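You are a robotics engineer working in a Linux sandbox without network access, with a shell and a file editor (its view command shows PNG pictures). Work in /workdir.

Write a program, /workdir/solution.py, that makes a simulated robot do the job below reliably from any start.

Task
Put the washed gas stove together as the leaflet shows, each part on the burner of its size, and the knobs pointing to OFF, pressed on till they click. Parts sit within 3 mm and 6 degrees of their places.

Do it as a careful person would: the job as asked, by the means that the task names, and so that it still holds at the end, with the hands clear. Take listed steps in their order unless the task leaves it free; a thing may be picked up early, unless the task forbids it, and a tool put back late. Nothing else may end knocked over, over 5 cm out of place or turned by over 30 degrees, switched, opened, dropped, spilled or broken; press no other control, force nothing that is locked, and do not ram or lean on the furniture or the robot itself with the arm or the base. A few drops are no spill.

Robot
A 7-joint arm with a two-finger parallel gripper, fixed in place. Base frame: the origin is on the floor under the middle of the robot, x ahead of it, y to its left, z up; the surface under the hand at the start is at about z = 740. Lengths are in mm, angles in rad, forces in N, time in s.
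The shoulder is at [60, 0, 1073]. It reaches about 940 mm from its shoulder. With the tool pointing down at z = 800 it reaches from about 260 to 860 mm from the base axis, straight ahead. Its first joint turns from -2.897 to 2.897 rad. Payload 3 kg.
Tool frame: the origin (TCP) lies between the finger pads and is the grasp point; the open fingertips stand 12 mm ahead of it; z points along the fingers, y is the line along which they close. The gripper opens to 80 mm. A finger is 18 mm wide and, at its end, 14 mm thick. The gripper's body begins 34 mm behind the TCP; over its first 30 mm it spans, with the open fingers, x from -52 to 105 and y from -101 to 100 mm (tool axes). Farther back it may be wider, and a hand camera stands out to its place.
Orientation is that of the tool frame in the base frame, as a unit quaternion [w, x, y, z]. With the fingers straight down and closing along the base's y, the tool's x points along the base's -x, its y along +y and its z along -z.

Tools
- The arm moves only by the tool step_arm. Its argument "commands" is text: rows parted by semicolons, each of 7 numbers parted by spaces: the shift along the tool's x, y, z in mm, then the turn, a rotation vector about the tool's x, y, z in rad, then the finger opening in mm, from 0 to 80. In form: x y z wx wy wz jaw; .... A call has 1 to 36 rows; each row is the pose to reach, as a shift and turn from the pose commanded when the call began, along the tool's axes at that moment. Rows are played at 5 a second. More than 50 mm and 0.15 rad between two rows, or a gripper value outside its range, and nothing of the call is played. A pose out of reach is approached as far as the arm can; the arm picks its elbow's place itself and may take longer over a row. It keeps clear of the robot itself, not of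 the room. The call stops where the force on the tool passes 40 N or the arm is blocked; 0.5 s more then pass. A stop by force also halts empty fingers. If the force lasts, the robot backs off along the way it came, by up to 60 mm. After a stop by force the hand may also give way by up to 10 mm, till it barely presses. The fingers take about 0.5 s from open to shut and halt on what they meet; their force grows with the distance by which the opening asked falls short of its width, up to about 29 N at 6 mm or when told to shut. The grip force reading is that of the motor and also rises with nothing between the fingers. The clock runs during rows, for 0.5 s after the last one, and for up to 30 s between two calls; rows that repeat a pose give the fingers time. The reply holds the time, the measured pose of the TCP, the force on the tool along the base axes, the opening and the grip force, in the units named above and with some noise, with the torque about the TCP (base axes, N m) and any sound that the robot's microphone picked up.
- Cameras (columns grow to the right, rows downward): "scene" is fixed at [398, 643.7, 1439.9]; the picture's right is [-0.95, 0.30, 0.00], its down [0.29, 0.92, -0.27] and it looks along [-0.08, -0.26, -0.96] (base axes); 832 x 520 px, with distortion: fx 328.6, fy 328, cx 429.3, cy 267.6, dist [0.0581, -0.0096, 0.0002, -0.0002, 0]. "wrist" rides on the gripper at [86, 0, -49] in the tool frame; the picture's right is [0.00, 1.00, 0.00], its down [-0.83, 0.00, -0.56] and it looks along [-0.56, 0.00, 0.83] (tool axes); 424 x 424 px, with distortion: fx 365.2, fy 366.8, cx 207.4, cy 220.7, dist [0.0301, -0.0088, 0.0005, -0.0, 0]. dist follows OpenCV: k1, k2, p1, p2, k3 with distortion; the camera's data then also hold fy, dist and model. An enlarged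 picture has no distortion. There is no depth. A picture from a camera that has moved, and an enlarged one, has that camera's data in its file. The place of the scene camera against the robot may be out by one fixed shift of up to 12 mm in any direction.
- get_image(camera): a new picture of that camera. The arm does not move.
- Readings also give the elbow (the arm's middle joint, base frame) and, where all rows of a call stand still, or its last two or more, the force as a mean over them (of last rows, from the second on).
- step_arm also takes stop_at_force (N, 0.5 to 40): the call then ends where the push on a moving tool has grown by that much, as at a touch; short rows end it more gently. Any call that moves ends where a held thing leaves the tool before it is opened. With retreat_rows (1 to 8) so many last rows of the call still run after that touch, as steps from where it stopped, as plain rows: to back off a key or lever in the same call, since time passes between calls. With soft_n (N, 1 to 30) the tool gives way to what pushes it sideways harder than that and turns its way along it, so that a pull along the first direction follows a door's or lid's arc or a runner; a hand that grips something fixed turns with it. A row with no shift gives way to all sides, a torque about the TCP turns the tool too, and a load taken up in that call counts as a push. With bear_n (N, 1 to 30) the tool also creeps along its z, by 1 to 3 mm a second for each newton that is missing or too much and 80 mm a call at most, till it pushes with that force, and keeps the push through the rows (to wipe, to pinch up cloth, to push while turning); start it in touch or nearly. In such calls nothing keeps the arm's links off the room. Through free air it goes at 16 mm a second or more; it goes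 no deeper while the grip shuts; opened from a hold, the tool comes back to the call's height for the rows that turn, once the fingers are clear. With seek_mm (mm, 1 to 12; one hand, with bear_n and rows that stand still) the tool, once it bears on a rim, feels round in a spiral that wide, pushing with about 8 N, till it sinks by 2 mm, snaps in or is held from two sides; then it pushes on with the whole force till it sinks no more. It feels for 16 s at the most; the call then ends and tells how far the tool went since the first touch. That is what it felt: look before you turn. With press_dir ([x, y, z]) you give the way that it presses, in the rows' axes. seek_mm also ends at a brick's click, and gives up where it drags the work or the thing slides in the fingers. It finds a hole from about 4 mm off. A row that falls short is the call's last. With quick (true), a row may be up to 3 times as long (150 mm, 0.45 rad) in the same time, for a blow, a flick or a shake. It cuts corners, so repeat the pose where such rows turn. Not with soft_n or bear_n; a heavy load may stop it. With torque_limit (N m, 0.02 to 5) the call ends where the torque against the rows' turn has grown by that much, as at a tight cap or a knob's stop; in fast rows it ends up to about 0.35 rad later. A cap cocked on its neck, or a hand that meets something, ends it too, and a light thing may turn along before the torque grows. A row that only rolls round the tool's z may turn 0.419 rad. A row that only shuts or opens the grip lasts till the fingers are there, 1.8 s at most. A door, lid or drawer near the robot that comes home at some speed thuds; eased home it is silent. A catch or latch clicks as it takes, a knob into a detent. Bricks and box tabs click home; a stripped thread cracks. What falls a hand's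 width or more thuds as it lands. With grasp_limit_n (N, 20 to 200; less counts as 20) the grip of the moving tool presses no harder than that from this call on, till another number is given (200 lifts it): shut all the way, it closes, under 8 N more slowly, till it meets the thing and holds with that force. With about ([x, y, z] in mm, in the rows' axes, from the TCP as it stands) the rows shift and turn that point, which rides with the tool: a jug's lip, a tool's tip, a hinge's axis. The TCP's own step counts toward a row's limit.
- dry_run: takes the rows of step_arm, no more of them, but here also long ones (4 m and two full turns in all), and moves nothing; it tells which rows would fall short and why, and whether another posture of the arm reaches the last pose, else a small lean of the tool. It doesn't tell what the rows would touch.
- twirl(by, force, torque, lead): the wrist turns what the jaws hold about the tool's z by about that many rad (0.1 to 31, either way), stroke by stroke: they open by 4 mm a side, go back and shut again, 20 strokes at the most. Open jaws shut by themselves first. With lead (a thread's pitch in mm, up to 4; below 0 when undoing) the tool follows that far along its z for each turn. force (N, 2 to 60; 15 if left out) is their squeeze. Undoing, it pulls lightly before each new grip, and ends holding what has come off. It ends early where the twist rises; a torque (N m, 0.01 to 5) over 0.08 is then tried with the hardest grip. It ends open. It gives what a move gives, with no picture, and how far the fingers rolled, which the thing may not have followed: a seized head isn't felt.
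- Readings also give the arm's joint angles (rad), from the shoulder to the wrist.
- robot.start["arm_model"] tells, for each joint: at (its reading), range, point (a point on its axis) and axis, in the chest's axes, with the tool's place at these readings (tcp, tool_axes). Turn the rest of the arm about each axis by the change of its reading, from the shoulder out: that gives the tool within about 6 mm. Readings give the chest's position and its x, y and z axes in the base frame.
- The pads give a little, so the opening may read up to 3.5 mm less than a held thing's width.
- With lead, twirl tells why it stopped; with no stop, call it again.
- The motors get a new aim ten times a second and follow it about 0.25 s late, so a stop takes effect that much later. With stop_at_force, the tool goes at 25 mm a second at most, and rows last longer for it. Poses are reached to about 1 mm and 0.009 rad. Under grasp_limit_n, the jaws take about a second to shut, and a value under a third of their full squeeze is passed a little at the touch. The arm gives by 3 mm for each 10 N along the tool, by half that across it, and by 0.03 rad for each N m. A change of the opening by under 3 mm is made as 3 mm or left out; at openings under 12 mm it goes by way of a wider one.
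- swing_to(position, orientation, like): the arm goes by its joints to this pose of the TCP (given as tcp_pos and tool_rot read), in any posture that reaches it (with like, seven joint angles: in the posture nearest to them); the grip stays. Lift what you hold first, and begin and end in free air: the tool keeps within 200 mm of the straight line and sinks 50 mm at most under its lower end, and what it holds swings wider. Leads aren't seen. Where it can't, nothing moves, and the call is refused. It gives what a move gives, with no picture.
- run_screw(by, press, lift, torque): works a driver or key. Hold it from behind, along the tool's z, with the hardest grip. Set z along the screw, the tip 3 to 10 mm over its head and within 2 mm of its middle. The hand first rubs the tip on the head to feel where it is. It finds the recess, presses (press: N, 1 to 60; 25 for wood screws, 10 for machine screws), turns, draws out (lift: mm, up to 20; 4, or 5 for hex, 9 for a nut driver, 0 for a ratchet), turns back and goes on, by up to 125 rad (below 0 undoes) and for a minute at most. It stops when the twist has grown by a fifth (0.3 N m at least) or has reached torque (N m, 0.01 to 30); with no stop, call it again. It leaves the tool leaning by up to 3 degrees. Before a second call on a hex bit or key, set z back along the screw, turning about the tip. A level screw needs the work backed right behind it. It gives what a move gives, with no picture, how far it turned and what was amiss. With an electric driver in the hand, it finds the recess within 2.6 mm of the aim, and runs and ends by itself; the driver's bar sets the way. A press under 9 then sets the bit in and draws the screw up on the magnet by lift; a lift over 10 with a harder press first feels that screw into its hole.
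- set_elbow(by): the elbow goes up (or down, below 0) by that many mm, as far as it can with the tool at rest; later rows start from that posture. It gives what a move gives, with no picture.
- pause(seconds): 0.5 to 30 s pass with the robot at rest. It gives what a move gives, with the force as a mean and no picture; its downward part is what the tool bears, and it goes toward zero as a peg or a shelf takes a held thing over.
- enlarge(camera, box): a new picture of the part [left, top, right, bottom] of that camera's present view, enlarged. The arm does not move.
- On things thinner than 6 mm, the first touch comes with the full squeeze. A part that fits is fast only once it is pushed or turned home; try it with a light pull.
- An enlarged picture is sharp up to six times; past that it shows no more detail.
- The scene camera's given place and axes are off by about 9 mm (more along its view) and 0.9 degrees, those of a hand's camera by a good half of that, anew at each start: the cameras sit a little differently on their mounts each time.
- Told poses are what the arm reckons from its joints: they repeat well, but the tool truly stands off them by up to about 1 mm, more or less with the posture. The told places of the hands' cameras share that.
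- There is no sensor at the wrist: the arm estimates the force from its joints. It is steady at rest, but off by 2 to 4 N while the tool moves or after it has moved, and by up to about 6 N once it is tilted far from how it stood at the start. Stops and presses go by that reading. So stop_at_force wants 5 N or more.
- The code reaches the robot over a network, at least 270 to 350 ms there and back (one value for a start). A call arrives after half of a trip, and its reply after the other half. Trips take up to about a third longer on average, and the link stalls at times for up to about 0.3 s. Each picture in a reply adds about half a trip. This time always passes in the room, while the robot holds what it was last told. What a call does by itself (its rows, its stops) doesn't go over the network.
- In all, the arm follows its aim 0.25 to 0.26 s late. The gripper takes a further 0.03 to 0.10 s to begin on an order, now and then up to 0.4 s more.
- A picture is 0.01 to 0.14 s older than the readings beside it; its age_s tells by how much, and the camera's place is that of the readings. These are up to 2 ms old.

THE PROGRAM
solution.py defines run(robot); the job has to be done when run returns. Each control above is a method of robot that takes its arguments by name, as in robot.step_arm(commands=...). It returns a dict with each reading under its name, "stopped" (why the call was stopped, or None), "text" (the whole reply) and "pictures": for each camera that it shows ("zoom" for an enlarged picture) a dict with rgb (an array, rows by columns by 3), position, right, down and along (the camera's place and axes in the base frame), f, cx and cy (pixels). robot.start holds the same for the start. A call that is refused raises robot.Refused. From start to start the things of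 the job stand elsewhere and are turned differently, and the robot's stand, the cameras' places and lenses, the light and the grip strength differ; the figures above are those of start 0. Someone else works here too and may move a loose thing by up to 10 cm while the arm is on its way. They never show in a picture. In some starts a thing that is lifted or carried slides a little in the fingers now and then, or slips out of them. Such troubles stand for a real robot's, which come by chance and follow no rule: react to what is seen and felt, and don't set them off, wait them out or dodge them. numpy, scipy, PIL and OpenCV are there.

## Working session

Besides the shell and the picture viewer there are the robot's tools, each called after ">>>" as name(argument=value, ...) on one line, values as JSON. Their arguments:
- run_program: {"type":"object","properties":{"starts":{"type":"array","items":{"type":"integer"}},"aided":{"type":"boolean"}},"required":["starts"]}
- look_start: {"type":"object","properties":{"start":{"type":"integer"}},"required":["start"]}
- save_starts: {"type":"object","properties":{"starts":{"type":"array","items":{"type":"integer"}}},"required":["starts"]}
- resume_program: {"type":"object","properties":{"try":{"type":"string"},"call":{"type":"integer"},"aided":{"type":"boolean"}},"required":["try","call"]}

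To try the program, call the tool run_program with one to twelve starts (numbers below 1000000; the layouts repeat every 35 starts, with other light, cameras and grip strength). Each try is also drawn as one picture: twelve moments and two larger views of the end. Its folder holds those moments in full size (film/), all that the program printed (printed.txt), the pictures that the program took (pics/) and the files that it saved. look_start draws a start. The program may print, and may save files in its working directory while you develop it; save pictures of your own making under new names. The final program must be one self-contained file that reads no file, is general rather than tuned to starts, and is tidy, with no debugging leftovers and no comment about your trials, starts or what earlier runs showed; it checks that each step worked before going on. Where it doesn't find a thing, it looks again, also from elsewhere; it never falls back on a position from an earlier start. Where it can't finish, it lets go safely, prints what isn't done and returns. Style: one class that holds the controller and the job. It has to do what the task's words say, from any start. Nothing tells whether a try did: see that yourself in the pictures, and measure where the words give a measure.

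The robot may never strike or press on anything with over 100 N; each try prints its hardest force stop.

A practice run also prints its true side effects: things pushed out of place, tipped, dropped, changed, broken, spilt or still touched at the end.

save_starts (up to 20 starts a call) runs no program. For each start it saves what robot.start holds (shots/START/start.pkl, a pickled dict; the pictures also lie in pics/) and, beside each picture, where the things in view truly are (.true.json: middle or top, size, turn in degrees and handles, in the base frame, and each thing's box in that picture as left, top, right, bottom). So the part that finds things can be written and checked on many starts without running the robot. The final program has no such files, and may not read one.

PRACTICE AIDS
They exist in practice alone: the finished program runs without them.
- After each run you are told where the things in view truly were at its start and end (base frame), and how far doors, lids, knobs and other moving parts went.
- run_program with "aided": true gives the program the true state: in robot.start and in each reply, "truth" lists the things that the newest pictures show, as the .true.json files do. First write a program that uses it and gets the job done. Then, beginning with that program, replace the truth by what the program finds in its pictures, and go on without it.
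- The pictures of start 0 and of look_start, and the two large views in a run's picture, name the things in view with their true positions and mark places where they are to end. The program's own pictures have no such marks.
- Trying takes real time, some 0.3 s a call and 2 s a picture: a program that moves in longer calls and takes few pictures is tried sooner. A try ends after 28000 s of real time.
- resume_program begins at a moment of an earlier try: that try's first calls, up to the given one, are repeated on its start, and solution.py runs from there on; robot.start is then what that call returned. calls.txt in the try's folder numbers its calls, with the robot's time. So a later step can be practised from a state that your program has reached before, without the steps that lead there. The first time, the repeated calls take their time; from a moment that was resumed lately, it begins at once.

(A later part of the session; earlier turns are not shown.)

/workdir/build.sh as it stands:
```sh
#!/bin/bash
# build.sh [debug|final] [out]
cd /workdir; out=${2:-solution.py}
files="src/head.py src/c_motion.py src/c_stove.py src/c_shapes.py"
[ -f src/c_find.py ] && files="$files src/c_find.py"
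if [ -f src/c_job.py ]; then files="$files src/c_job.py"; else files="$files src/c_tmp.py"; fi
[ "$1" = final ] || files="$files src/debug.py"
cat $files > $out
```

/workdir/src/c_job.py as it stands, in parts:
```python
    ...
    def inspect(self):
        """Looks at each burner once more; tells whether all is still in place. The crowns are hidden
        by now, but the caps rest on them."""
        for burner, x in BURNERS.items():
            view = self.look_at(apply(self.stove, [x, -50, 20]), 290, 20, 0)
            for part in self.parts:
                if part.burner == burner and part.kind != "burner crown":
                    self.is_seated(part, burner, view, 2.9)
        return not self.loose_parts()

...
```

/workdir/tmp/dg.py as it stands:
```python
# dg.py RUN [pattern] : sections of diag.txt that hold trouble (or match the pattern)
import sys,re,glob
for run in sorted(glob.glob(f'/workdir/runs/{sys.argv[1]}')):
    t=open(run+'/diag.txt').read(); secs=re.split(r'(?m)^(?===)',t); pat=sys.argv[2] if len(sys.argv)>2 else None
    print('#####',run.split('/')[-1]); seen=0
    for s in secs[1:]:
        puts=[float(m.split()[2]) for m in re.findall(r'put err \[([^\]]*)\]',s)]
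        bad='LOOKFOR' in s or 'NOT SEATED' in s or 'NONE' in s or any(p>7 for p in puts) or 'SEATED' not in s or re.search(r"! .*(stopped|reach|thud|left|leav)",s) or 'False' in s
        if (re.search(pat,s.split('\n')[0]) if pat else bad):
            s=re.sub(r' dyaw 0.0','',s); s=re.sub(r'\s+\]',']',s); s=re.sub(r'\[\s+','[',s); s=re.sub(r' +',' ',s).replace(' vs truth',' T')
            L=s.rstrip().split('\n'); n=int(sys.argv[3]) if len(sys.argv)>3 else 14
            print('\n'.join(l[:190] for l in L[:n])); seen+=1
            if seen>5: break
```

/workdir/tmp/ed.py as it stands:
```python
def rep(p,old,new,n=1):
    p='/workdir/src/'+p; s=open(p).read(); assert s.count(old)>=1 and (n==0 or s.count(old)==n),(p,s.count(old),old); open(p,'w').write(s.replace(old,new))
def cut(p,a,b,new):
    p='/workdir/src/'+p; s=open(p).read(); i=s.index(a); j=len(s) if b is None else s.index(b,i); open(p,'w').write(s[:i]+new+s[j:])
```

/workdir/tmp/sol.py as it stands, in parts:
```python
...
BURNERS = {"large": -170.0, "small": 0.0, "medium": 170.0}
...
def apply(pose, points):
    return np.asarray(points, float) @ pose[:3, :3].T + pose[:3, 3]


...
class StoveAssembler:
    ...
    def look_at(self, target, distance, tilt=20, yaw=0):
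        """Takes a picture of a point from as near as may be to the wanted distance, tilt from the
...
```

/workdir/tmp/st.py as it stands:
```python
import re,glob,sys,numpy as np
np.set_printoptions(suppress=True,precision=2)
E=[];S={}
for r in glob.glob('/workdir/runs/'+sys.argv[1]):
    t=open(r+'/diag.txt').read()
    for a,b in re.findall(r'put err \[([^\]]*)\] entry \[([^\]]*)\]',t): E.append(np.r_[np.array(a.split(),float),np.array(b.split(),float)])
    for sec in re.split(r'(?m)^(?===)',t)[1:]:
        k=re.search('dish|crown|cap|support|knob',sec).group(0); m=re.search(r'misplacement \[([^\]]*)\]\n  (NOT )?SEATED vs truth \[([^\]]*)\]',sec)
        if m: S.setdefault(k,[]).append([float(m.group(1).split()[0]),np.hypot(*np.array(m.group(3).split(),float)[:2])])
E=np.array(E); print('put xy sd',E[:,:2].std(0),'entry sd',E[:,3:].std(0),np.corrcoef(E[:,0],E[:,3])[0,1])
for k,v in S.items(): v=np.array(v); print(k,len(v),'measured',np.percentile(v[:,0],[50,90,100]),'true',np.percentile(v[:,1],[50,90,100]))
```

>>> run_program(starts=[15,17,20,21,22,23,24,25,26], aided=true)

```text
start 15: the program ran to its end; ended at 896 s after 341 calls; force stops 0; side effects: none; picture: runs/021_start15/film.png
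truly, at the start (base frame, mm): gas stove middle [470.0, 80.0, 782.0], turned -90.0 degrees; large drip dish middle [530.0, -457.0, 754.0], turned -90.0 degrees; large burner crown middle [595.0, 474.0, 758.0], turned -92.0 degrees; large burner cap middle [500.0, -335.0, 755.0], turned -90.0 degrees; pan support middle [384.0, 611.0, 775.0], turned -92.0 degrees; small drip dish middle [375.0, -457.0, 754.0], turned -90.0 degrees; small burner crown middle [336.0, 492.0, 758.0], turned -92.0 degrees; small burner cap middle [570.0, -250.0, 755.0], turned -90.0 degrees; pan support middle [464.0, 443.0, 775.0], turned -77.0 degrees; medium drip dish middle [344.0, -304.0, 754.0], turned -81.0 degrees; medium burner crown middle [335.0, 407.0, 758.0], turned -92.0 degrees; medium burner cap middle [490.0, -240.0, 755.0], turned -90.0 degrees; pan support middle [554.0, 606.0, 775.0], turned -62.0 degrees; stove knob middle [623.0, 411.0, 761.0], turned -94.0 degrees; stove knob middle [682.0, -224.0, 758.0], turned -90.0 degrees; stove knob middle [719.0, -443.0, 753.0], turned 144.0 degrees
truly, at the end (base frame, mm): gas stove middle [470.0, 80.0, 782.0], turned -90.0 degrees; large drip dish middle [496.0, 250.0, 812.0], turned -90.0 degrees; large burner crown middle [496.0, 250.0, 826.0], turned -77.0 degrees; large burner cap middle [496.0, 251.0, 837.0], turned 0.0 degrees; pan support middle [497.0, 80.0, 833.0], turned 0.0 degrees; small drip dish middle [497.0, 80.0, 812.0], turned 9.0 degrees; small burner crown middle [496.0, 80.0, 826.0], turned -77.0 degrees; small burner cap middle [497.0, 80.0, 837.0], turned -90.0 degrees; pan support middle [497.0, -90.0, 833.0], turned -90.0 degrees; medium drip dish middle [497.0, -90.0, 812.0], turned -112.0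 degrees; medium burner crown middle [497.0, -90.0, 826.0], turned 178.0 degrees; medium burner cap middle [497.0, -90.0, 837.0], turned -90.0 degrees; pan support middle [496.0, 250.0, 833.0], turned 0.0 degrees; stove knob middle [366.0, 250.0, 823.0], turned -90.0 degrees; stove knob middle [366.0, -90.0, 823.0], turned -90.0 degrees; stove knob middle [366.0, 80.0, 823.0], turned -90.0 degrees
 The stove is put together. moved knob, FAIL knob, aside x2
calls 341 pics 111 sim 895.6 cpu 73

start 17: the program ran to its end; ended at 908 s after 338 calls; force stops 0; side effects: none; picture: runs/021_start17/film.png
truly, at the start (base frame, mm): gas stove middle [417.0, 318.0, 782.0], turned -45.0 degrees; large drip dish middle [839.0, -19.0, 754.0], turned -45.0 degrees; large burner crown middle [223.0, 689.0, 758.0], turned -45.0 degrees; large burner cap middle [732.0, 46.0, 755.0], turned -45.0 degrees; pan support middle [-21.0, 629.0, 775.0], turned -45.0 degrees; small drip dish middle [730.0, -129.0, 754.0], turned -45.0 degrees; small burner crown middle [32.0, 513.0, 758.0], turned -45.0 degrees; small burner cap middle [701.0, 163.0, 755.0], turned 91.0 degrees; pan support middle [156.0, 573.0, 775.0], turned -30.0 degrees; medium drip dish middle [590.0, -36.0, 754.0], turned 155.0 degrees; medium burner crown middle [93.0, 454.0, 758.0], turned -45.0 degrees; medium burner cap middle [639.0, 95.0, 755.0], turned 52.0 degrees; pan support middle [99.0, 750.0, 775.0], turned -15.0 degrees; stove knob middle [279.0, 626.0, 761.0], turned -45.0 degrees; stove knob middle [863.0, 106.0, 761.0], turned -25.0 degrees; stove knob middle [820.0, 166.0, 761.0], turned -80.0 degrees
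truly, at the end (base frame, mm): gas stove middle [417.0, 318.0, 782.0], turned -45.0 degrees; large drip dish middle [316.0, 456.0, 812.0], turned -72.0 degrees; large burner crown middle [315.0, 456.0, 826.0], turned -90.0 degrees; large burner cap middle [315.0, 456.0, 837.0], turned 15.0 degrees; pan support middle [436.0, 337.0, 833.0], turned 45.0 degrees; small drip dish middle [436.0, 337.0, 812.0], turned -94.0 degrees; small burner crown middle [436.0, 336.0, 826.0], turned -135.0 degrees; small burner cap middle [435.0, 337.0, 837.0], turned 91.0 degrees; pan support middle [557.0, 216.0, 833.0], turned -135.0 degrees; medium drip dish middle [556.0, 217.0, 812.0], turned 159.0 degrees; medium burner crown middle [556.0, 217.0, 826.0], turned -120.0 degrees; medium burner cap middle [556.0, 217.0, 837.0], turned 22.0 degrees; pan support middle [315.0, 457.0, 833.0], turned 45.0 degrees; stove knob middle [344.0, 245.0, 823.0], turned -45.0 degrees; stove knob middle [464.0, 124.0, 823.0], turned -45.0 degrees; stove knob middle [223.0, 365.0, 823.0], turned -45.0 degrees
 The stove is put together. aside x2
calls 338 pics 112 sim 908.3 cpu 69

start 20: the program ran to its end; ended at 842 s after 319 calls; force stops 0; side effects: none; picture: runs/021_start20/film.png
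truly, at the start (base frame, mm): gas stove middle [417.0, 318.0, 782.0], turned -45.0 degrees; large drip dish middle [839.0, -19.0, 754.0], turned -45.0 degrees; large burner crown middle [223.0, 689.0, 758.0], turned -45.0 degrees; large burner cap middle [732.0, 46.0, 755.0], turned -45.0 degrees; pan support middle [-21.0, 629.0, 775.0], turned -45.0 degrees; small drip dish middle [718.0, -158.0, 754.0], turned -39.0 degrees; small burner crown middle [32.0, 513.0, 758.0], turned -45.0 degrees; small burner cap middle [721.0, 156.0, 755.0], turned -45.0 degrees; pan support middle [156.0, 573.0, 775.0], turned -30.0 degrees; medium drip dish middle [612.0, -18.0, 754.0], turned -45.0 degrees; medium burner crown middle [93.0, 454.0, 758.0], turned -45.0 degrees; medium burner cap middle [658.0, 106.0, 755.0], turned -45.0 degrees; pan support middle [99.0, 750.0, 775.0], turned -15.0 degrees; stove knob middle [298.0, 624.0, 761.0], turned 37.0 degrees; stove knob middle [902.0, 84.0, 761.0], turned -36.0 degrees; stove knob middle [805.0, 164.0, 761.0], turned -15.0 degrees
truly, at the end (base frame, mm): gas stove middle [417.0, 318.0, 782.0], turned -45.0 degrees; large drip dish middle [316.0, 457.0, 812.0], turned -42.0 degrees; large burner cap middle [316.0, 458.0, 837.0], turned -76.0 degrees; pan support middle [435.0, 336.0, 833.0], turned -135.0 degrees; small drip dish middle [435.0, 337.0, 812.0], turned -75.0 degrees; small burner crown middle [436.0, 336.0, 826.0], turned -90.0 degrees; small burner cap middle [436.0, 337.0, 837.0], turned -90.0 degrees; pan support middle [556.0, 217.0, 833.0], turned -135.0 degrees; medium drip dish middle [556.0, 216.0, 812.0], turned 3.0 degrees; medium burner crown middle [556.0, 216.0, 826.0], turned -120.0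 degrees; medium burner cap middle [556.0, 216.0, 837.0], turned -45.0 degrees; pan support middle [316.0, 457.0, 833.0], turned 45.0 degrees; stove knob middle [344.0, 245.0, 823.0], turned -45.0 degrees; stove knob middle [223.0, 365.0, 823.0], turned -45.0 degrees; stove knob middle [464.0, 124.0, 823.0], turned -45.0 degrees; drip dish board middle [742.0, 14.0, 744.0], turned -45.0 degrees
 The stove is put together. aside x1
calls 319 pics 107 sim 842.0 cpu 69

start 21: the program ran to its end; ended at 910 s after 347 calls; force stops 0; side effects: none; picture: runs/021_start21/film.png
truly, at the start (base frame, mm): gas stove middle [401.0, 371.0, 782.0], turned -45.0 degrees; large drip dish middle [839.0, 52.0, 754.0], turned -45.0 degrees; large burner crown middle [223.0, 760.0, 758.0], turned -45.0 degrees; large burner cap middle [732.0, 117.0, 755.0], turned -45.0 degrees; pan support middle [-21.0, 700.0, 775.0], turned -45.0 degrees; small drip dish middle [730.0, -58.0, 754.0], turned -45.0 degrees; small burner crown middle [19.0, 558.0, 758.0], turned -72.0 degrees; small burner cap middle [721.0, 226.0, 755.0], turned -45.0 degrees; pan support middle [155.0, 643.0, 775.0], turned -30.0 degrees; medium drip dish middle [612.0, 53.0, 754.0], turned -45.0 degrees; medium burner crown middle [93.0, 525.0, 758.0], turned -45.0 degrees; medium burner cap middle [658.0, 177.0, 755.0], turned -45.0 degrees; pan support middle [99.0, 820.0, 775.0], turned -15.0 degrees; stove knob middle [311.0, 700.0, 761.0], turned -48.0 degrees; stove knob middle [891.0, 143.0, 761.0], turned 6.0 degrees; stove knob middle [784.0, 319.0, 759.0], turned -55.0 degrees
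truly, at the end (base frame, mm): gas stove middle [401.0, 371.0, 782.0], turned -45.0 degrees; large drip dish middle [300.0, 511.0, 812.0], turned -130.0 degrees; large burner cap middle [300.0, 511.0, 837.0], turned -76.0 degrees; pan support middle [299.0, 511.0, 833.0], turned -135.0 degrees; small drip dish middle [419.0, 390.0, 812.0], turned 8.0 degrees; small burner crown middle [420.0, 389.0, 826.0], turned -164.0 degrees; small burner cap middle [420.0, 389.0, 837.0], turned -90.0 degrees; pan support middle [539.0, 269.0, 833.0], turned -136.0 degrees; medium drip dish middle [538.0, 269.0, 812.0], turned -27.0 degrees; medium burner crown middle [539.0, 269.0, 826.0], turned -97.0 degrees; medium burner cap middle [539.0, 268.0, 837.0], turned -45.0 degrees; pan support middle [420.0, 390.0, 833.0], turned 44.0 degrees; stove knob middle [446.0, 177.0, 823.0], turned -46.0 degrees; stove knob middle [327.0, 298.0, 823.0], turned -45.0 degrees; stove knob middle [208.0, 419.0, 823.0], turned -46.0 degrees; drip dish board middle [742.0, 85.0, 744.0], turned -45.0 degrees
 The stove is put together. aside x2
calls 347 pics 113 sim 910.2 cpu 68

start 22: the program ran to its end; ended at 970 s after 364 calls; force stops 1, the hardest at 40 N; side effects: none; picture: runs/021_start22/film.png
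truly, at the start (base frame, mm): gas stove middle [470.0, -170.0, 782.0], turned -90.0 degrees; large drip dish middle [536.0, -710.0, 754.0], turned -89.0 degrees; large burner crown middle [595.0, 230.0, 758.0], turned -90.0 degrees; large burner cap middle [504.0, -588.0, 755.0], turned -89.0 degrees; pan support middle [380.0, 360.0, 775.0], turned -90.0 degrees; small drip dish middle [381.0, -712.0, 754.0], turned -89.0 degrees; small burner crown middle [335.0, 240.0, 758.0], turned -90.0 degrees; small burner cap middle [574.0, -503.0, 755.0], turned -89.0 degrees; pan support middle [465.0, 195.0, 775.0], turned -75.0 degrees; medium drip dish middle [327.0, -537.0, 754.0], turned -57.0 degrees; medium burner crown middle [337.0, 155.0, 758.0], turned -90.0 degrees; medium burner cap middle [493.0, -493.0, 755.0], turned -89.0 degrees; pan support middle [550.0, 360.0, 775.0], turned -60.0 degrees; stove knob middle [590.0, 145.0, 761.0], turned -90.0 degrees; stove knob middle [666.0, -505.0, 761.0], turned -144.0 degrees; drip dish board middle [490.0, -618.0, 744.0], turned -89.0 degrees
truly, at the end (base frame, mm): gas stove middle [470.0, -170.0, 782.0], turned -90.0 degrees; pan support middle [496.0, -171.0, 833.0], turned 180.0 degrees; small drip dish middle [496.0, -170.0, 812.0], turned 171.0 degrees; small burner crown middle [496.0, -170.0, 826.0], turned -120.0 degrees; small burner cap middle [497.0, -170.0, 837.0], turned -134.0 degrees; pan support middle [497.0, -340.0, 833.0], turned 179.0 degrees; medium drip dish middle [497.0, -340.0, 812.0], turned -108.0 degrees; medium burner crown middle [497.0, -340.0, 826.0], turned -179.0 degrees; medium burner cap middle [497.0, -341.0, 837.0], turned -74.0 degrees; stove knob middle [366.0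, -340.0, 823.0], turned -90.0 degrees; stove knob middle [366.0, -170.0, 823.0], turned -90.0 degrees; drip dish board middle [490.0, -619.0, 744.0], turned -89.0 degrees; stove leaflet middle [792.0, -171.0, 873.0], turned -95.0 degrees
 The stove is put together. moved small dish, FAIL small dish, aside x3, catch knob x1
calls 364 pics 120 sim 969.5 cpu 69

start 23: the program ran to its end; ended at 925 s after 335 calls; force stops 0; side effects: none; picture: runs/021_start23/film.png
truly, at the start (base frame, mm): gas stove middle [417.0, 318.0, 782.0], turned -45.0 degrees; large drip dish middle [839.0, -19.0, 754.0], turned -45.0 degrees; large burner crown middle [223.0, 689.0, 758.0], turned -45.0 degrees; large burner cap middle [715.0, 38.0, 755.0], turned -45.0 degrees; pan support middle [-21.0, 629.0, 775.0], turned -45.0 degrees; small drip dish middle [704.0, -160.0, 754.0], turned -30.0 degrees; small burner crown middle [32.0, 513.0, 758.0], turned -45.0 degrees; small burner cap middle [740.0, 128.0, 755.0], turned 50.0 degrees; pan support middle [155.0, 573.0, 775.0], turned -30.0 degrees; medium drip dish middle [612.0, -18.0, 754.0], turned -45.0 degrees; medium burner crown middle [93.0, 454.0, 758.0], turned -45.0 degrees; medium burner cap middle [667.0, 99.0, 755.0], turned 50.0 degrees; pan support middle [99.0, 750.0, 775.0], turned -15.0 degrees; stove knob middle [279.0, 626.0, 761.0], turned -45.0 degrees; stove knob middle [804.0, 155.0, 761.0], turned 165.0 degrees; stove knob middle [771.0, 217.0, 761.0], turned -168.0 degrees
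truly, at the end (base frame, mm): gas stove middle [417.0, 318.0, 782.0], turned -45.0 degrees; large drip dish middle [317.0, 456.0, 812.0], turned -87.0 degrees; large burner crown middle [315.0, 456.0, 826.0], turned -75.0 degrees; large burner cap middle [315.0, 455.0, 837.0], turned 16.0 degrees; pan support middle [316.0, 456.0, 833.0], turned -135.0 degrees; small drip dish middle [435.0, 337.0, 812.0], turned 75.0 degrees; small burner crown middle [435.0, 337.0, 826.0], turned -105.0 degrees; small burner cap middle [435.0, 337.0, 837.0], turned 3.0 degrees; pan support middle [436.0, 336.0, 833.0], turned -45.0 degrees; medium drip dish middle [556.0, 216.0, 812.0], turned 3.0 degrees; medium burner crown middle [556.0, 216.0, 826.0], turned -120.0 degrees; medium burner cap middle [556.0, 216.0, 837.0], turned 20.0 degrees; pan support middle [557.0, 216.0, 833.0], turned -45.0 degrees; stove knob middle [464.0, 125.0, 823.0], turned -45.0 degrees; stove knob middle [344.0, 245.0, 823.0], turned -45.0 degrees; stove knob middle [223.0, 365.0, 823.0], turned -45.0 degrees
 The stove is put together. lookfor large cap, FAIL large cap, aside x1
calls 335 pics 112 sim 924.4 cpu 69

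start 24: the program ran to its end; ended at 999 s after 386 calls; force stops 0; side effects: none; picture: runs/021_start24/film.png
truly, at the start (base frame, mm): gas stove middle [470.0, -70.0, 782.0], turned -90.0 degrees; large drip dish middle [530.0, -607.0, 754.0], turned -90.0 degrees; large burner crown middle [595.0, 330.0, 758.0], turned -90.0 degrees; large burner cap middle [500.0, -485.0, 755.0], turned -90.0 degrees; pan support middle [380.0, 460.0, 775.0], turned -90.0 degrees; small drip dish middle [375.0, -607.0, 754.0], turned -90.0 degrees; small burner crown middle [335.0, 340.0, 758.0], turned -90.0 degrees; small burner cap middle [570.0, -400.0, 755.0], turned -90.0 degrees; pan support middle [465.0, 295.0, 775.0], turned -75.0 degrees; medium drip dish middle [338.0, -426.0, 754.0], turned 151.0 degrees; medium burner crown middle [317.0, 267.0, 758.0], turned 127.0 degrees; medium burner cap middle [490.0, -390.0, 755.0], turned -90.0 degrees; pan support middle [550.0, 460.0, 775.0], turned -60.0 degrees; stove knob middle [616.0, 255.0, 761.0], turned 60.0 degrees; stove knob middle [662.0, -471.0, 761.0], turned -122.0 degrees; stove knob middle [656.0, -532.0, 761.0], turned -22.0 degrees
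truly, at the end (base frame, mm): gas stove middle [470.0, -70.0, 782.0], turned -90.0 degrees; large drip dish middle [496.0, 101.0, 812.0], turned -62.0 degrees; large burner crown middle [496.0, 101.0, 826.0], turned -91.0 degrees; large burner cap middle [497.0, 100.0, 837.0], turned 2.0 degrees; pan support middle [496.0, 102.0, 833.0], turned -180.0 degrees; small drip dish middle [495.0, -69.0, 812.0], turned 12.0 degrees; small burner crown middle [496.0, -69.0, 826.0], turned -150.0 degrees; small burner cap middle [496.0, -69.0, 837.0], turned -74.0 degrees; pan support middle [497.0, -239.0, 833.0], turned -90.0 degrees; medium drip dish middle [497.0, -239.0, 812.0], turned 165.0 degrees; medium burner crown middle [496.0, -240.0, 826.0], turned 51.0 degrees; medium burner cap middle [497.0, -240.0, 837.0], turned -90.0 degrees; pan support middle [496.0, -69.0, 833.0], turned 1.0 degrees; stove knob middle [366.0, -70.0, 823.0], turned -90.0 degrees; stove knob middle [366.0, 100.0, 823.0], turned -90.0 degrees; stove knob middle [366.0, -240.0, 823.0], turned -90.0 degrees
 The stove is put together. lookfor large dish, FAIL large dish, aside x2
calls 386 pics 129 sim 998.8 cpu 94

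start 25: the program ran to its end; ended at 917 s after 337 calls; force stops 0; side effects: none; picture: runs/021_start25/film.png
truly, at the start (base frame, mm): gas stove middle [439.0, 336.0, 782.0], turned -45.0 degrees; large drip dish middle [875.0, 16.0, 754.0], turned -45.0 degrees; large burner crown middle [250.0, 708.0, 758.0], turned -47.0 degrees; large burner cap middle [767.0, 81.0, 755.0], turned -45.0 degrees; pan support middle [4.0, 658.0, 775.0], turned -47.0 degrees; small drip dish middle [765.0, -93.0, 754.0], turned -45.0 degrees; small burner crown middle [52.0, 540.0, 758.0], turned -47.0 degrees; small burner cap middle [757.0, 191.0, 755.0], turned -45.0 degrees; pan support middle [178.0, 595.0, 775.0], turned -32.0 degrees; medium drip dish middle [622.0, 17.0, 754.0], turned -121.0 degrees; medium burner crown middle [111.0, 478.0, 758.0], turned -47.0 degrees; medium burner cap middle [693.0, 141.0, 755.0], turned -45.0 degrees; pan support middle [129.0, 774.0, 775.0], turned -17.0 degrees; stove knob middle [304.0, 642.0, 761.0], turned -47.0 degrees; stove knob middle [907.0, 114.0, 761.0], turned 46.0 degrees; stove knob middle [821.0, 169.0, 761.0], turned 83.0 degrees
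truly, at the end (base frame, mm): gas stove middle [439.0, 336.0, 782.0], turned -45.0 degrees; large drip dish middle [337.0, 474.0, 812.0], turned -158.0 degrees; large burner cap middle [336.0, 475.0, 837.0], turned -44.0 degrees; pan support middle [336.0, 475.0, 833.0], turned -135.0 degrees; small drip dish middle [458.0, 355.0, 812.0], turned -86.0 degrees; small burner crown middle [458.0, 354.0, 826.0], turned 13.0 degrees; small burner cap middle [458.0, 354.0, 837.0], turned -89.0 degrees; pan support middle [579.0, 235.0, 833.0], turned -135.0 degrees; medium drip dish middle [578.0, 234.0, 812.0], turned -170.0 degrees; medium burner crown middle [579.0, 236.0, 826.0], turned -155.0 degrees; medium burner cap middle [579.0, 236.0, 837.0], turned -74.0 degrees; pan support middle [458.0, 355.0, 833.0], turned 45.0 degrees; stove knob middle [366.0, 262.0, 823.0], turned -45.0 degrees; stove knob middle [487.0, 142.0, 823.0], turned -45.0 degrees; stove knob middle [245.0, 381.0, 823.0], turned -44.0 degrees; stove leaflet middle [636.0, 524.0, 873.0], turned -41.0 degrees
 The stove is put together. aside x2
calls 337 pics 111 sim 917.2 cpu 67

start 26: the program ran to its end; ended at 992 s after 372 calls; force stops 0; side effects: none; picture: runs/021_start26/film.png
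truly, at the start (base frame, mm): gas stove middle [417.0, 389.0, 782.0], turned -45.0 degrees; large drip dish middle [839.0, 52.0, 754.0], turned -45.0 degrees; large burner crown middle [223.0, 760.0, 758.0], turned -45.0 degrees; large burner cap middle [732.0, 117.0, 755.0], turned -45.0 degrees; pan support middle [-21.0, 700.0, 775.0], turned -45.0 degrees; small drip dish middle [730.0, -58.0, 754.0], turned -45.0 degrees; small burner crown middle [32.0, 583.0, 758.0], turned -45.0 degrees; small burner cap middle [702.0, 238.0, 755.0], turned -156.0 degrees; pan support middle [155.0, 643.0, 775.0], turned -30.0 degrees; medium drip dish middle [612.0, 53.0, 754.0], turned -45.0 degrees; medium burner crown middle [93.0, 525.0, 758.0], turned -45.0 degrees; medium burner cap middle [658.0, 177.0, 755.0], turned -45.0 degrees; pan support middle [99.0, 820.0, 775.0], turned -15.0 degrees; stove knob middle [279.0, 697.0, 761.0], turned -45.0 degrees; stove knob middle [810.0, 266.0, 761.0], turned -92.0 degrees; stove knob middle [727.0, 357.0, 753.0], turned 160.0 degrees
truly, at the end (base frame, mm): gas stove middle [417.0, 389.0, 782.0], turned -45.0 degrees; large drip dish middle [315.0, 528.0, 812.0], turned 54.0 degrees; large burner crown middle [316.0, 528.0, 826.0], turned 180.0 degrees; large burner cap middle [316.0, 528.0, 837.0], turned -45.0 degrees; pan support middle [436.0, 407.0, 833.0], turned -135.0 degrees; small drip dish middle [435.0, 408.0, 812.0], turned -12.0 degrees; small burner crown middle [435.0, 407.0, 826.0], turned 0.0 degrees; small burner cap middle [435.0, 408.0, 837.0], turned -158.0 degrees; pan support middle [556.0, 288.0, 833.0], turned -135.0 degrees; medium drip dish middle [555.0, 288.0, 812.0], turned -74.0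 degrees; medium burner crown middle [556.0, 287.0, 826.0], turned -150.0 degrees; medium burner cap middle [556.0, 287.0, 837.0], turned -45.0 degrees; pan support middle [315.0, 528.0, 833.0], turned 45.0 degrees; stove knob middle [464.0, 195.0, 823.0], turned -45.0 degrees; stove knob middle [344.0, 315.0, 823.0], turned -46.0 degrees; stove knob middle [223.0, 436.0, 823.0], turned -45.0 degrees
 The stove is put together. lookfor small cap, catch knob x4, aside x2
calls 372 pics 119 sim 991.4 cpu 73
```

View /workdir/runs/021_start22/film.png

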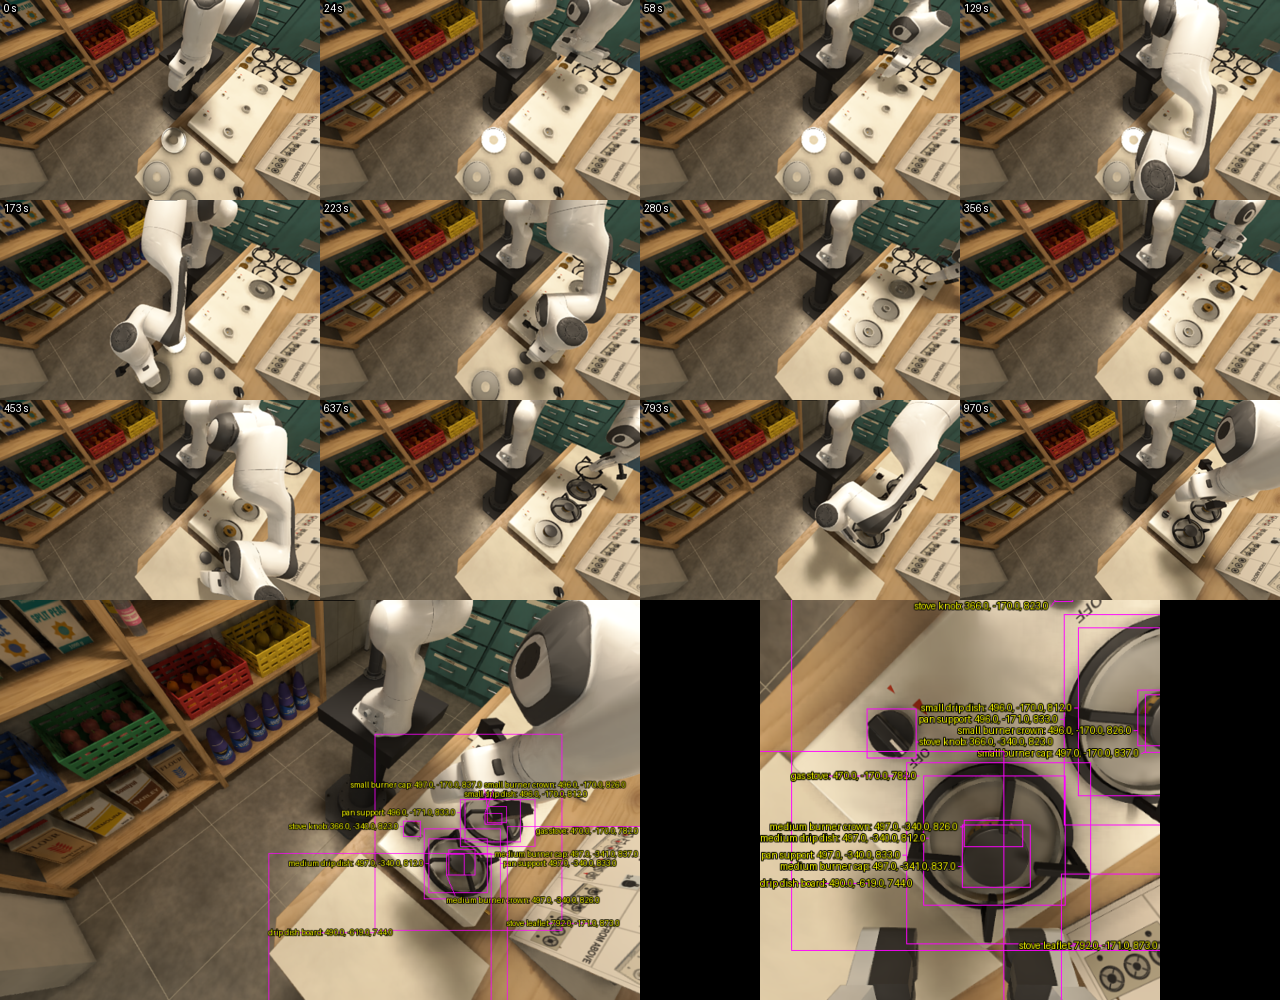

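```bash
cd /workdir/tmp && python dg.py "021_start2[26]" "" 30 | grep -v -E "still pic|misplacement|untwist" | cut -c1-190 | head -70; python st.py "021*"
```

```text
##### 021_start22
== small drip dish small [541. -115. -58.] call 64
 plan c0.8 lean 9->9 w0 yaw 145->-44
 locate pic 29 q 0.92 moved [0. 0.1 0.] T [-0.3 0.4 0.6] tilt 0.1/0
== knob large [335. 170. -58.] call 240
-- aside [335. 170. -58.]
 plan c0.8 lean 10->10 w11 yaw 164->7
 locate pic 88 q 0.92 moved [-0.4 0.3 -1.] T [-0.7 0.3 0.] tilt 0.2/0 dyaw -0.3
 load pic 90 True w 11.2 q 0.96/0.96 off [-0.7 0.4 -0.4] [-0. 0. 0.1] T [-1.1 0.4 0.1] tilt 0.2/0 dyaw -0.1
 load pic 91 True w 11.2 q 0.97/0.97 off [-0.9 0.2 -0.6] [-0.1 0. 0.1] T [0.7 -0.6 -0.2] tilt 0.0/0 dyaw 0.1
 put err [0. -0.5 2.5] entry [-0.5 0.1] F [-1.1, 0.6, 2.2] w 11.2
 plan c3.4 lean 6->6 w11 yaw 7->180
 locate pic 92 q 0.97 moved [-0.1 -0.5 -0.8] T [0.3 -1.3 -0.2] tilt 0.2/0 dyaw 0.3
 ! 264 grip take ['stopped in row 1: the force on the tool passed its limit at 40 N (the readings are from after the stop); the commanded pose is now the measured one'] [377. -399. 834.]
 load pic 94 True w 11.2 q 0.97/0.97 off [-0.5 -0.2 -0.3] [0. -0. 0.1] T [0.6 -1.6 -0.4] tilt 0.2/0 dyaw 0.3
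 load pic 95 True w 10.9 q 0.69/0.95 off [0.9 0.3 4.7] [-0. 0. 0.1] T [-0.3 -0.7 0.4] tilt 0.1/3 dyaw -0.1
 put err [0.3 -0.1 4.3] entry [0.6 0.] F [-2.1, 0.2, 4.9] w 10.9
 ! 275 glide glide ['heard: snap'] [365. -0. 843.]
 press err [-0.9 -0.1 4.6] F [-6.0, -0.6, 16.8] w 10.9
 locate pic 96 q 0.96 moved [-1. 0. -1.1] T [-0.8 -0.3 -0.9] tilt 0.1/0 dyaw -0.3
 SEATED T [0.3 -0.3 0.2] tilt 0.0/0 dyaw -0.0
== knob small [455. 160. -58.] call 279
-- aside [455. 160. -58.]
 plan c7.7 lean 28->28 w36 yaw 181->-53
 locate pic 97 q 0.96 moved [-0.3 0.1 -1.1] T [-0.5 0.1 0.1] tilt 0.3/0 dyaw 0.1
 load pic 99 True w 35.2 q 0.98/0.98 off [-0.7 0.2 -0.5] [-0. 0.2 -0.2] T [-0.6 -0.2 -0.5] tilt 0.1/0 dyaw 0.1
 load pic 100 True w 35.2 q 0.53/0.83 off [-8.7 0.7 -0.6] [-0.1 0.2 -0.2] T [-1.3 -7.2 -1.9] tilt 0.3/2 dyaw -1.1
 put err [0. -0.3 0.9] entry [0.2 0.2] F [-0.1, -0.4, 6.2] w 35.2
 plan c4.3 lean 0->0 w11 yaw -8->29
 locate pic 101 q 0.93 moved [2. 6.5 0.5] T [0.7 -1.5 -0.4] tilt 0.1/0 dyaw 0.1
 load pic 103 True w 11.2 q 0.93/0.93 off [-0.5 0.2 0.3] [-0.2 -0.1 -0.1] T [0.6 -1.5 -0.2] tilt 0.1/0 dyaw -0.8
 load pic 104 True w 11.2 q 0.91/0.91 off [-0.3 -0.2 0.4] [-0.2 -0.1 -0.1] T [0.8 0.1 0.] tilt 0.1/0 dyaw -0.4
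 put err [-0.4 0.1 13.9] entry [1. -0.1] F [-2.0, 0.7, 2.1] w 11.2
 load pic 105 True w 11.2 q 0.91/0.91 off [-0.2 -0.3 0.3] [-0.2 -0.1 -0.1] T [1. -0.2 -0.8] tilt 0.1/0 dyaw 0.1
 put err [-0.2 -0.4 3.1] entry [0. -0.1] F [0.3, 0.7, 1.7] w 11.2
 ! 315 glide glide ['heard: snap'] [367. -170. 836.]
 press err [-0.3 0.1 4.7] F [-6.1, 4.6, 19.3] w 11.2
 locate pic 106 q 0.93 moved [0.5 0.1 -0.6] T [0.7 -0.2 -0.4] tilt 0.1/0 dyaw 0.2
 SEATED T [0.2 -0.3 0.2] tilt 0.0/0 dyaw -0.0
##### 021_start26
== small burner cap small [307. 70. -60.] call 161
 plan c9.0 lean 15->10 w46 yaw 161->88
 locate pic 60 q 0.67 moved [-6.9 -0.4 -1.4] T [-6.6 1.9 -1.2] tilt 0.6/0
 LOOKFOR small burner cap pic 61
 found [308. 70. -59.] T [0.3 1.8 1.4] tilt 0.1/0
 plan c5.5 lean 20->20 w46 yaw -81->-107
 locate pic 62 q 0.92 moved [0.6 -1.5 -0.3] T [0.9 0.2 1.1] tilt 0.1/0
 load pic 64 True w 44.4 q 0.97/0.97 off [0.4 -0.1 -0.5] [0.1 0. 0.2] T [0.6 -0.3 0.9] tilt 0.2/0
 load pic 65 True w 44.2 q 0.83/0.83 off [0.6 -0.1 -0.3] [0. -0. 0.2] T [0.1 0.7 1.7] tilt 0.2/1
 put err [0.3 0.1 3.6] entry [0.2 0.3] F [1.1, 0.9, 5.6] w 44.2
 locate pic 66 q 0.92 moved [0.4 0.1 -0.6] T [0.6 0. 1.4] tilt 0.1/0
 SEATED T [0.2 -0.1 2.] tilt 0.0/0
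== knob large [242. 171. -66.] call 245
 plan c3.6 lean 6->6 w11 yaw 40->156
 locate pic 87 q 0.93 moved [0. 0.4 -0.7] T [-0.2 1.4 1.1] tilt 0.1/0 dyaw 0.1
 load pic 89 True w 11.0 q 0.98/0.98 off [-0.7 0.4 -0.2] [-0.2 -0.1 -0.1] T [0.4 1.9 0.5] tilt 0.2/0 dyaw 0.2
 load pic 90 True w 11.0 q 0.97/0.97 off [-0.7 0.2 -0.4] [-0.2 -0.1 -0.1] T [-1.2 -0.6 0.4] tilt 0.1/0
 put err [-0.4 -0.5 12.3] entry [0. 0.3] F [0.5, -0.3, 1.0] w 11.0
 load pic 91 True w 11.0 q 0.97/0.97 off [-0.6 -0.1 -0.2] [-0.2 -0.1 -0.1] T [-1.2 -0.1 0.6] tilt 0.1/0
 put err [0.1 0.2 14.] entry [0.1 -0.] F [0.4, -0.9, 1.4] w 11.0
 load pic 92 True w 11.0 q 0.97/0.97 off [-0.8 0.2 -0.5] [-0.2 -0. -0.1] T [-1. -1. 0.9] tilt 0.4/0 dyaw -0.0
 put err [-0.4 0.1 14.2] entry [-0.2 0.1] F [1.1, -0.8, 0.9] w 11.0
 load pic 93 True w 11.0 q 0.97/0.97 off [-0.8 0.2 -0.4] [-0.3 -0. -0.1] T [-1.2 -0.5 0.7] tilt 0.2/0 dyaw -0.6
 put err [-0.1 0.4 14.1] entry [0.9 -0.6] F [-0.7, -1.5, 0.1] w 11.0
 load pic 94 True w 11.0 q 0.97/0.97 off [-0.7 -0.1 -0.2] [-0.3 -0. -0.1] T [-1.3 -0.4 0.7] tilt 0.2/0 dyaw -0.1
 put err [-0.1 0.4 3.1] entry [0.2 -0.2] F [1.6, 0.2, 0.8] w 11.0
 ! 279 glide glide ['heard: snap'] [223. 436. 838.]
 press err [-0.6 0.2 6.8] F [-2.9, -3.1, 17.1] w 11.0
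 locate pic 95 q 0.92 moved [-0.1 -0.8 -1.3] T [0. -0.6 -0.2] tilt 0.0/0 dyaw 0.3
 SEATED T [0.1 0.1 1.] tilt 0.0/0
put xy sd [0.32 0.33] entry sd [0.39 0.35] -0.23964227107325858
dish 27 measured [0.8  1.24 1.7 ] true [0.63 1.6  1.8 ]
crown 27 measured [0.6 0.9 1.1] true [0.81 1.34 1.5 ]
cap 27 measured [0.8 1.  1.4] true [0.99 1.63 1.9 ]
support 27 measured [0.7  1.02 1.3 ] true [0.81 1.49 1.8 ]
knob 27 measured [0.5 0.8 1. ] true [0.61 1.02 1.22]
```

```bash
cd /workdir/tmp && python - <<'E'
from ed import *
rep('c_job.py','''        for burner, x in BURNERS.items():
            view = self.look_at(apply(self.stove, [x, -50, 20]), 290, 20, 0)
''','''        for burner in ("large", "medium", "small"):
            view = self.look_at(apply(self.stove, [BURNERS[burner], -50, 20]), 290, 20, 0)
''')
E
cd .. && ./build.sh debug && python -c "import solution"
```

```text
(no output)
```

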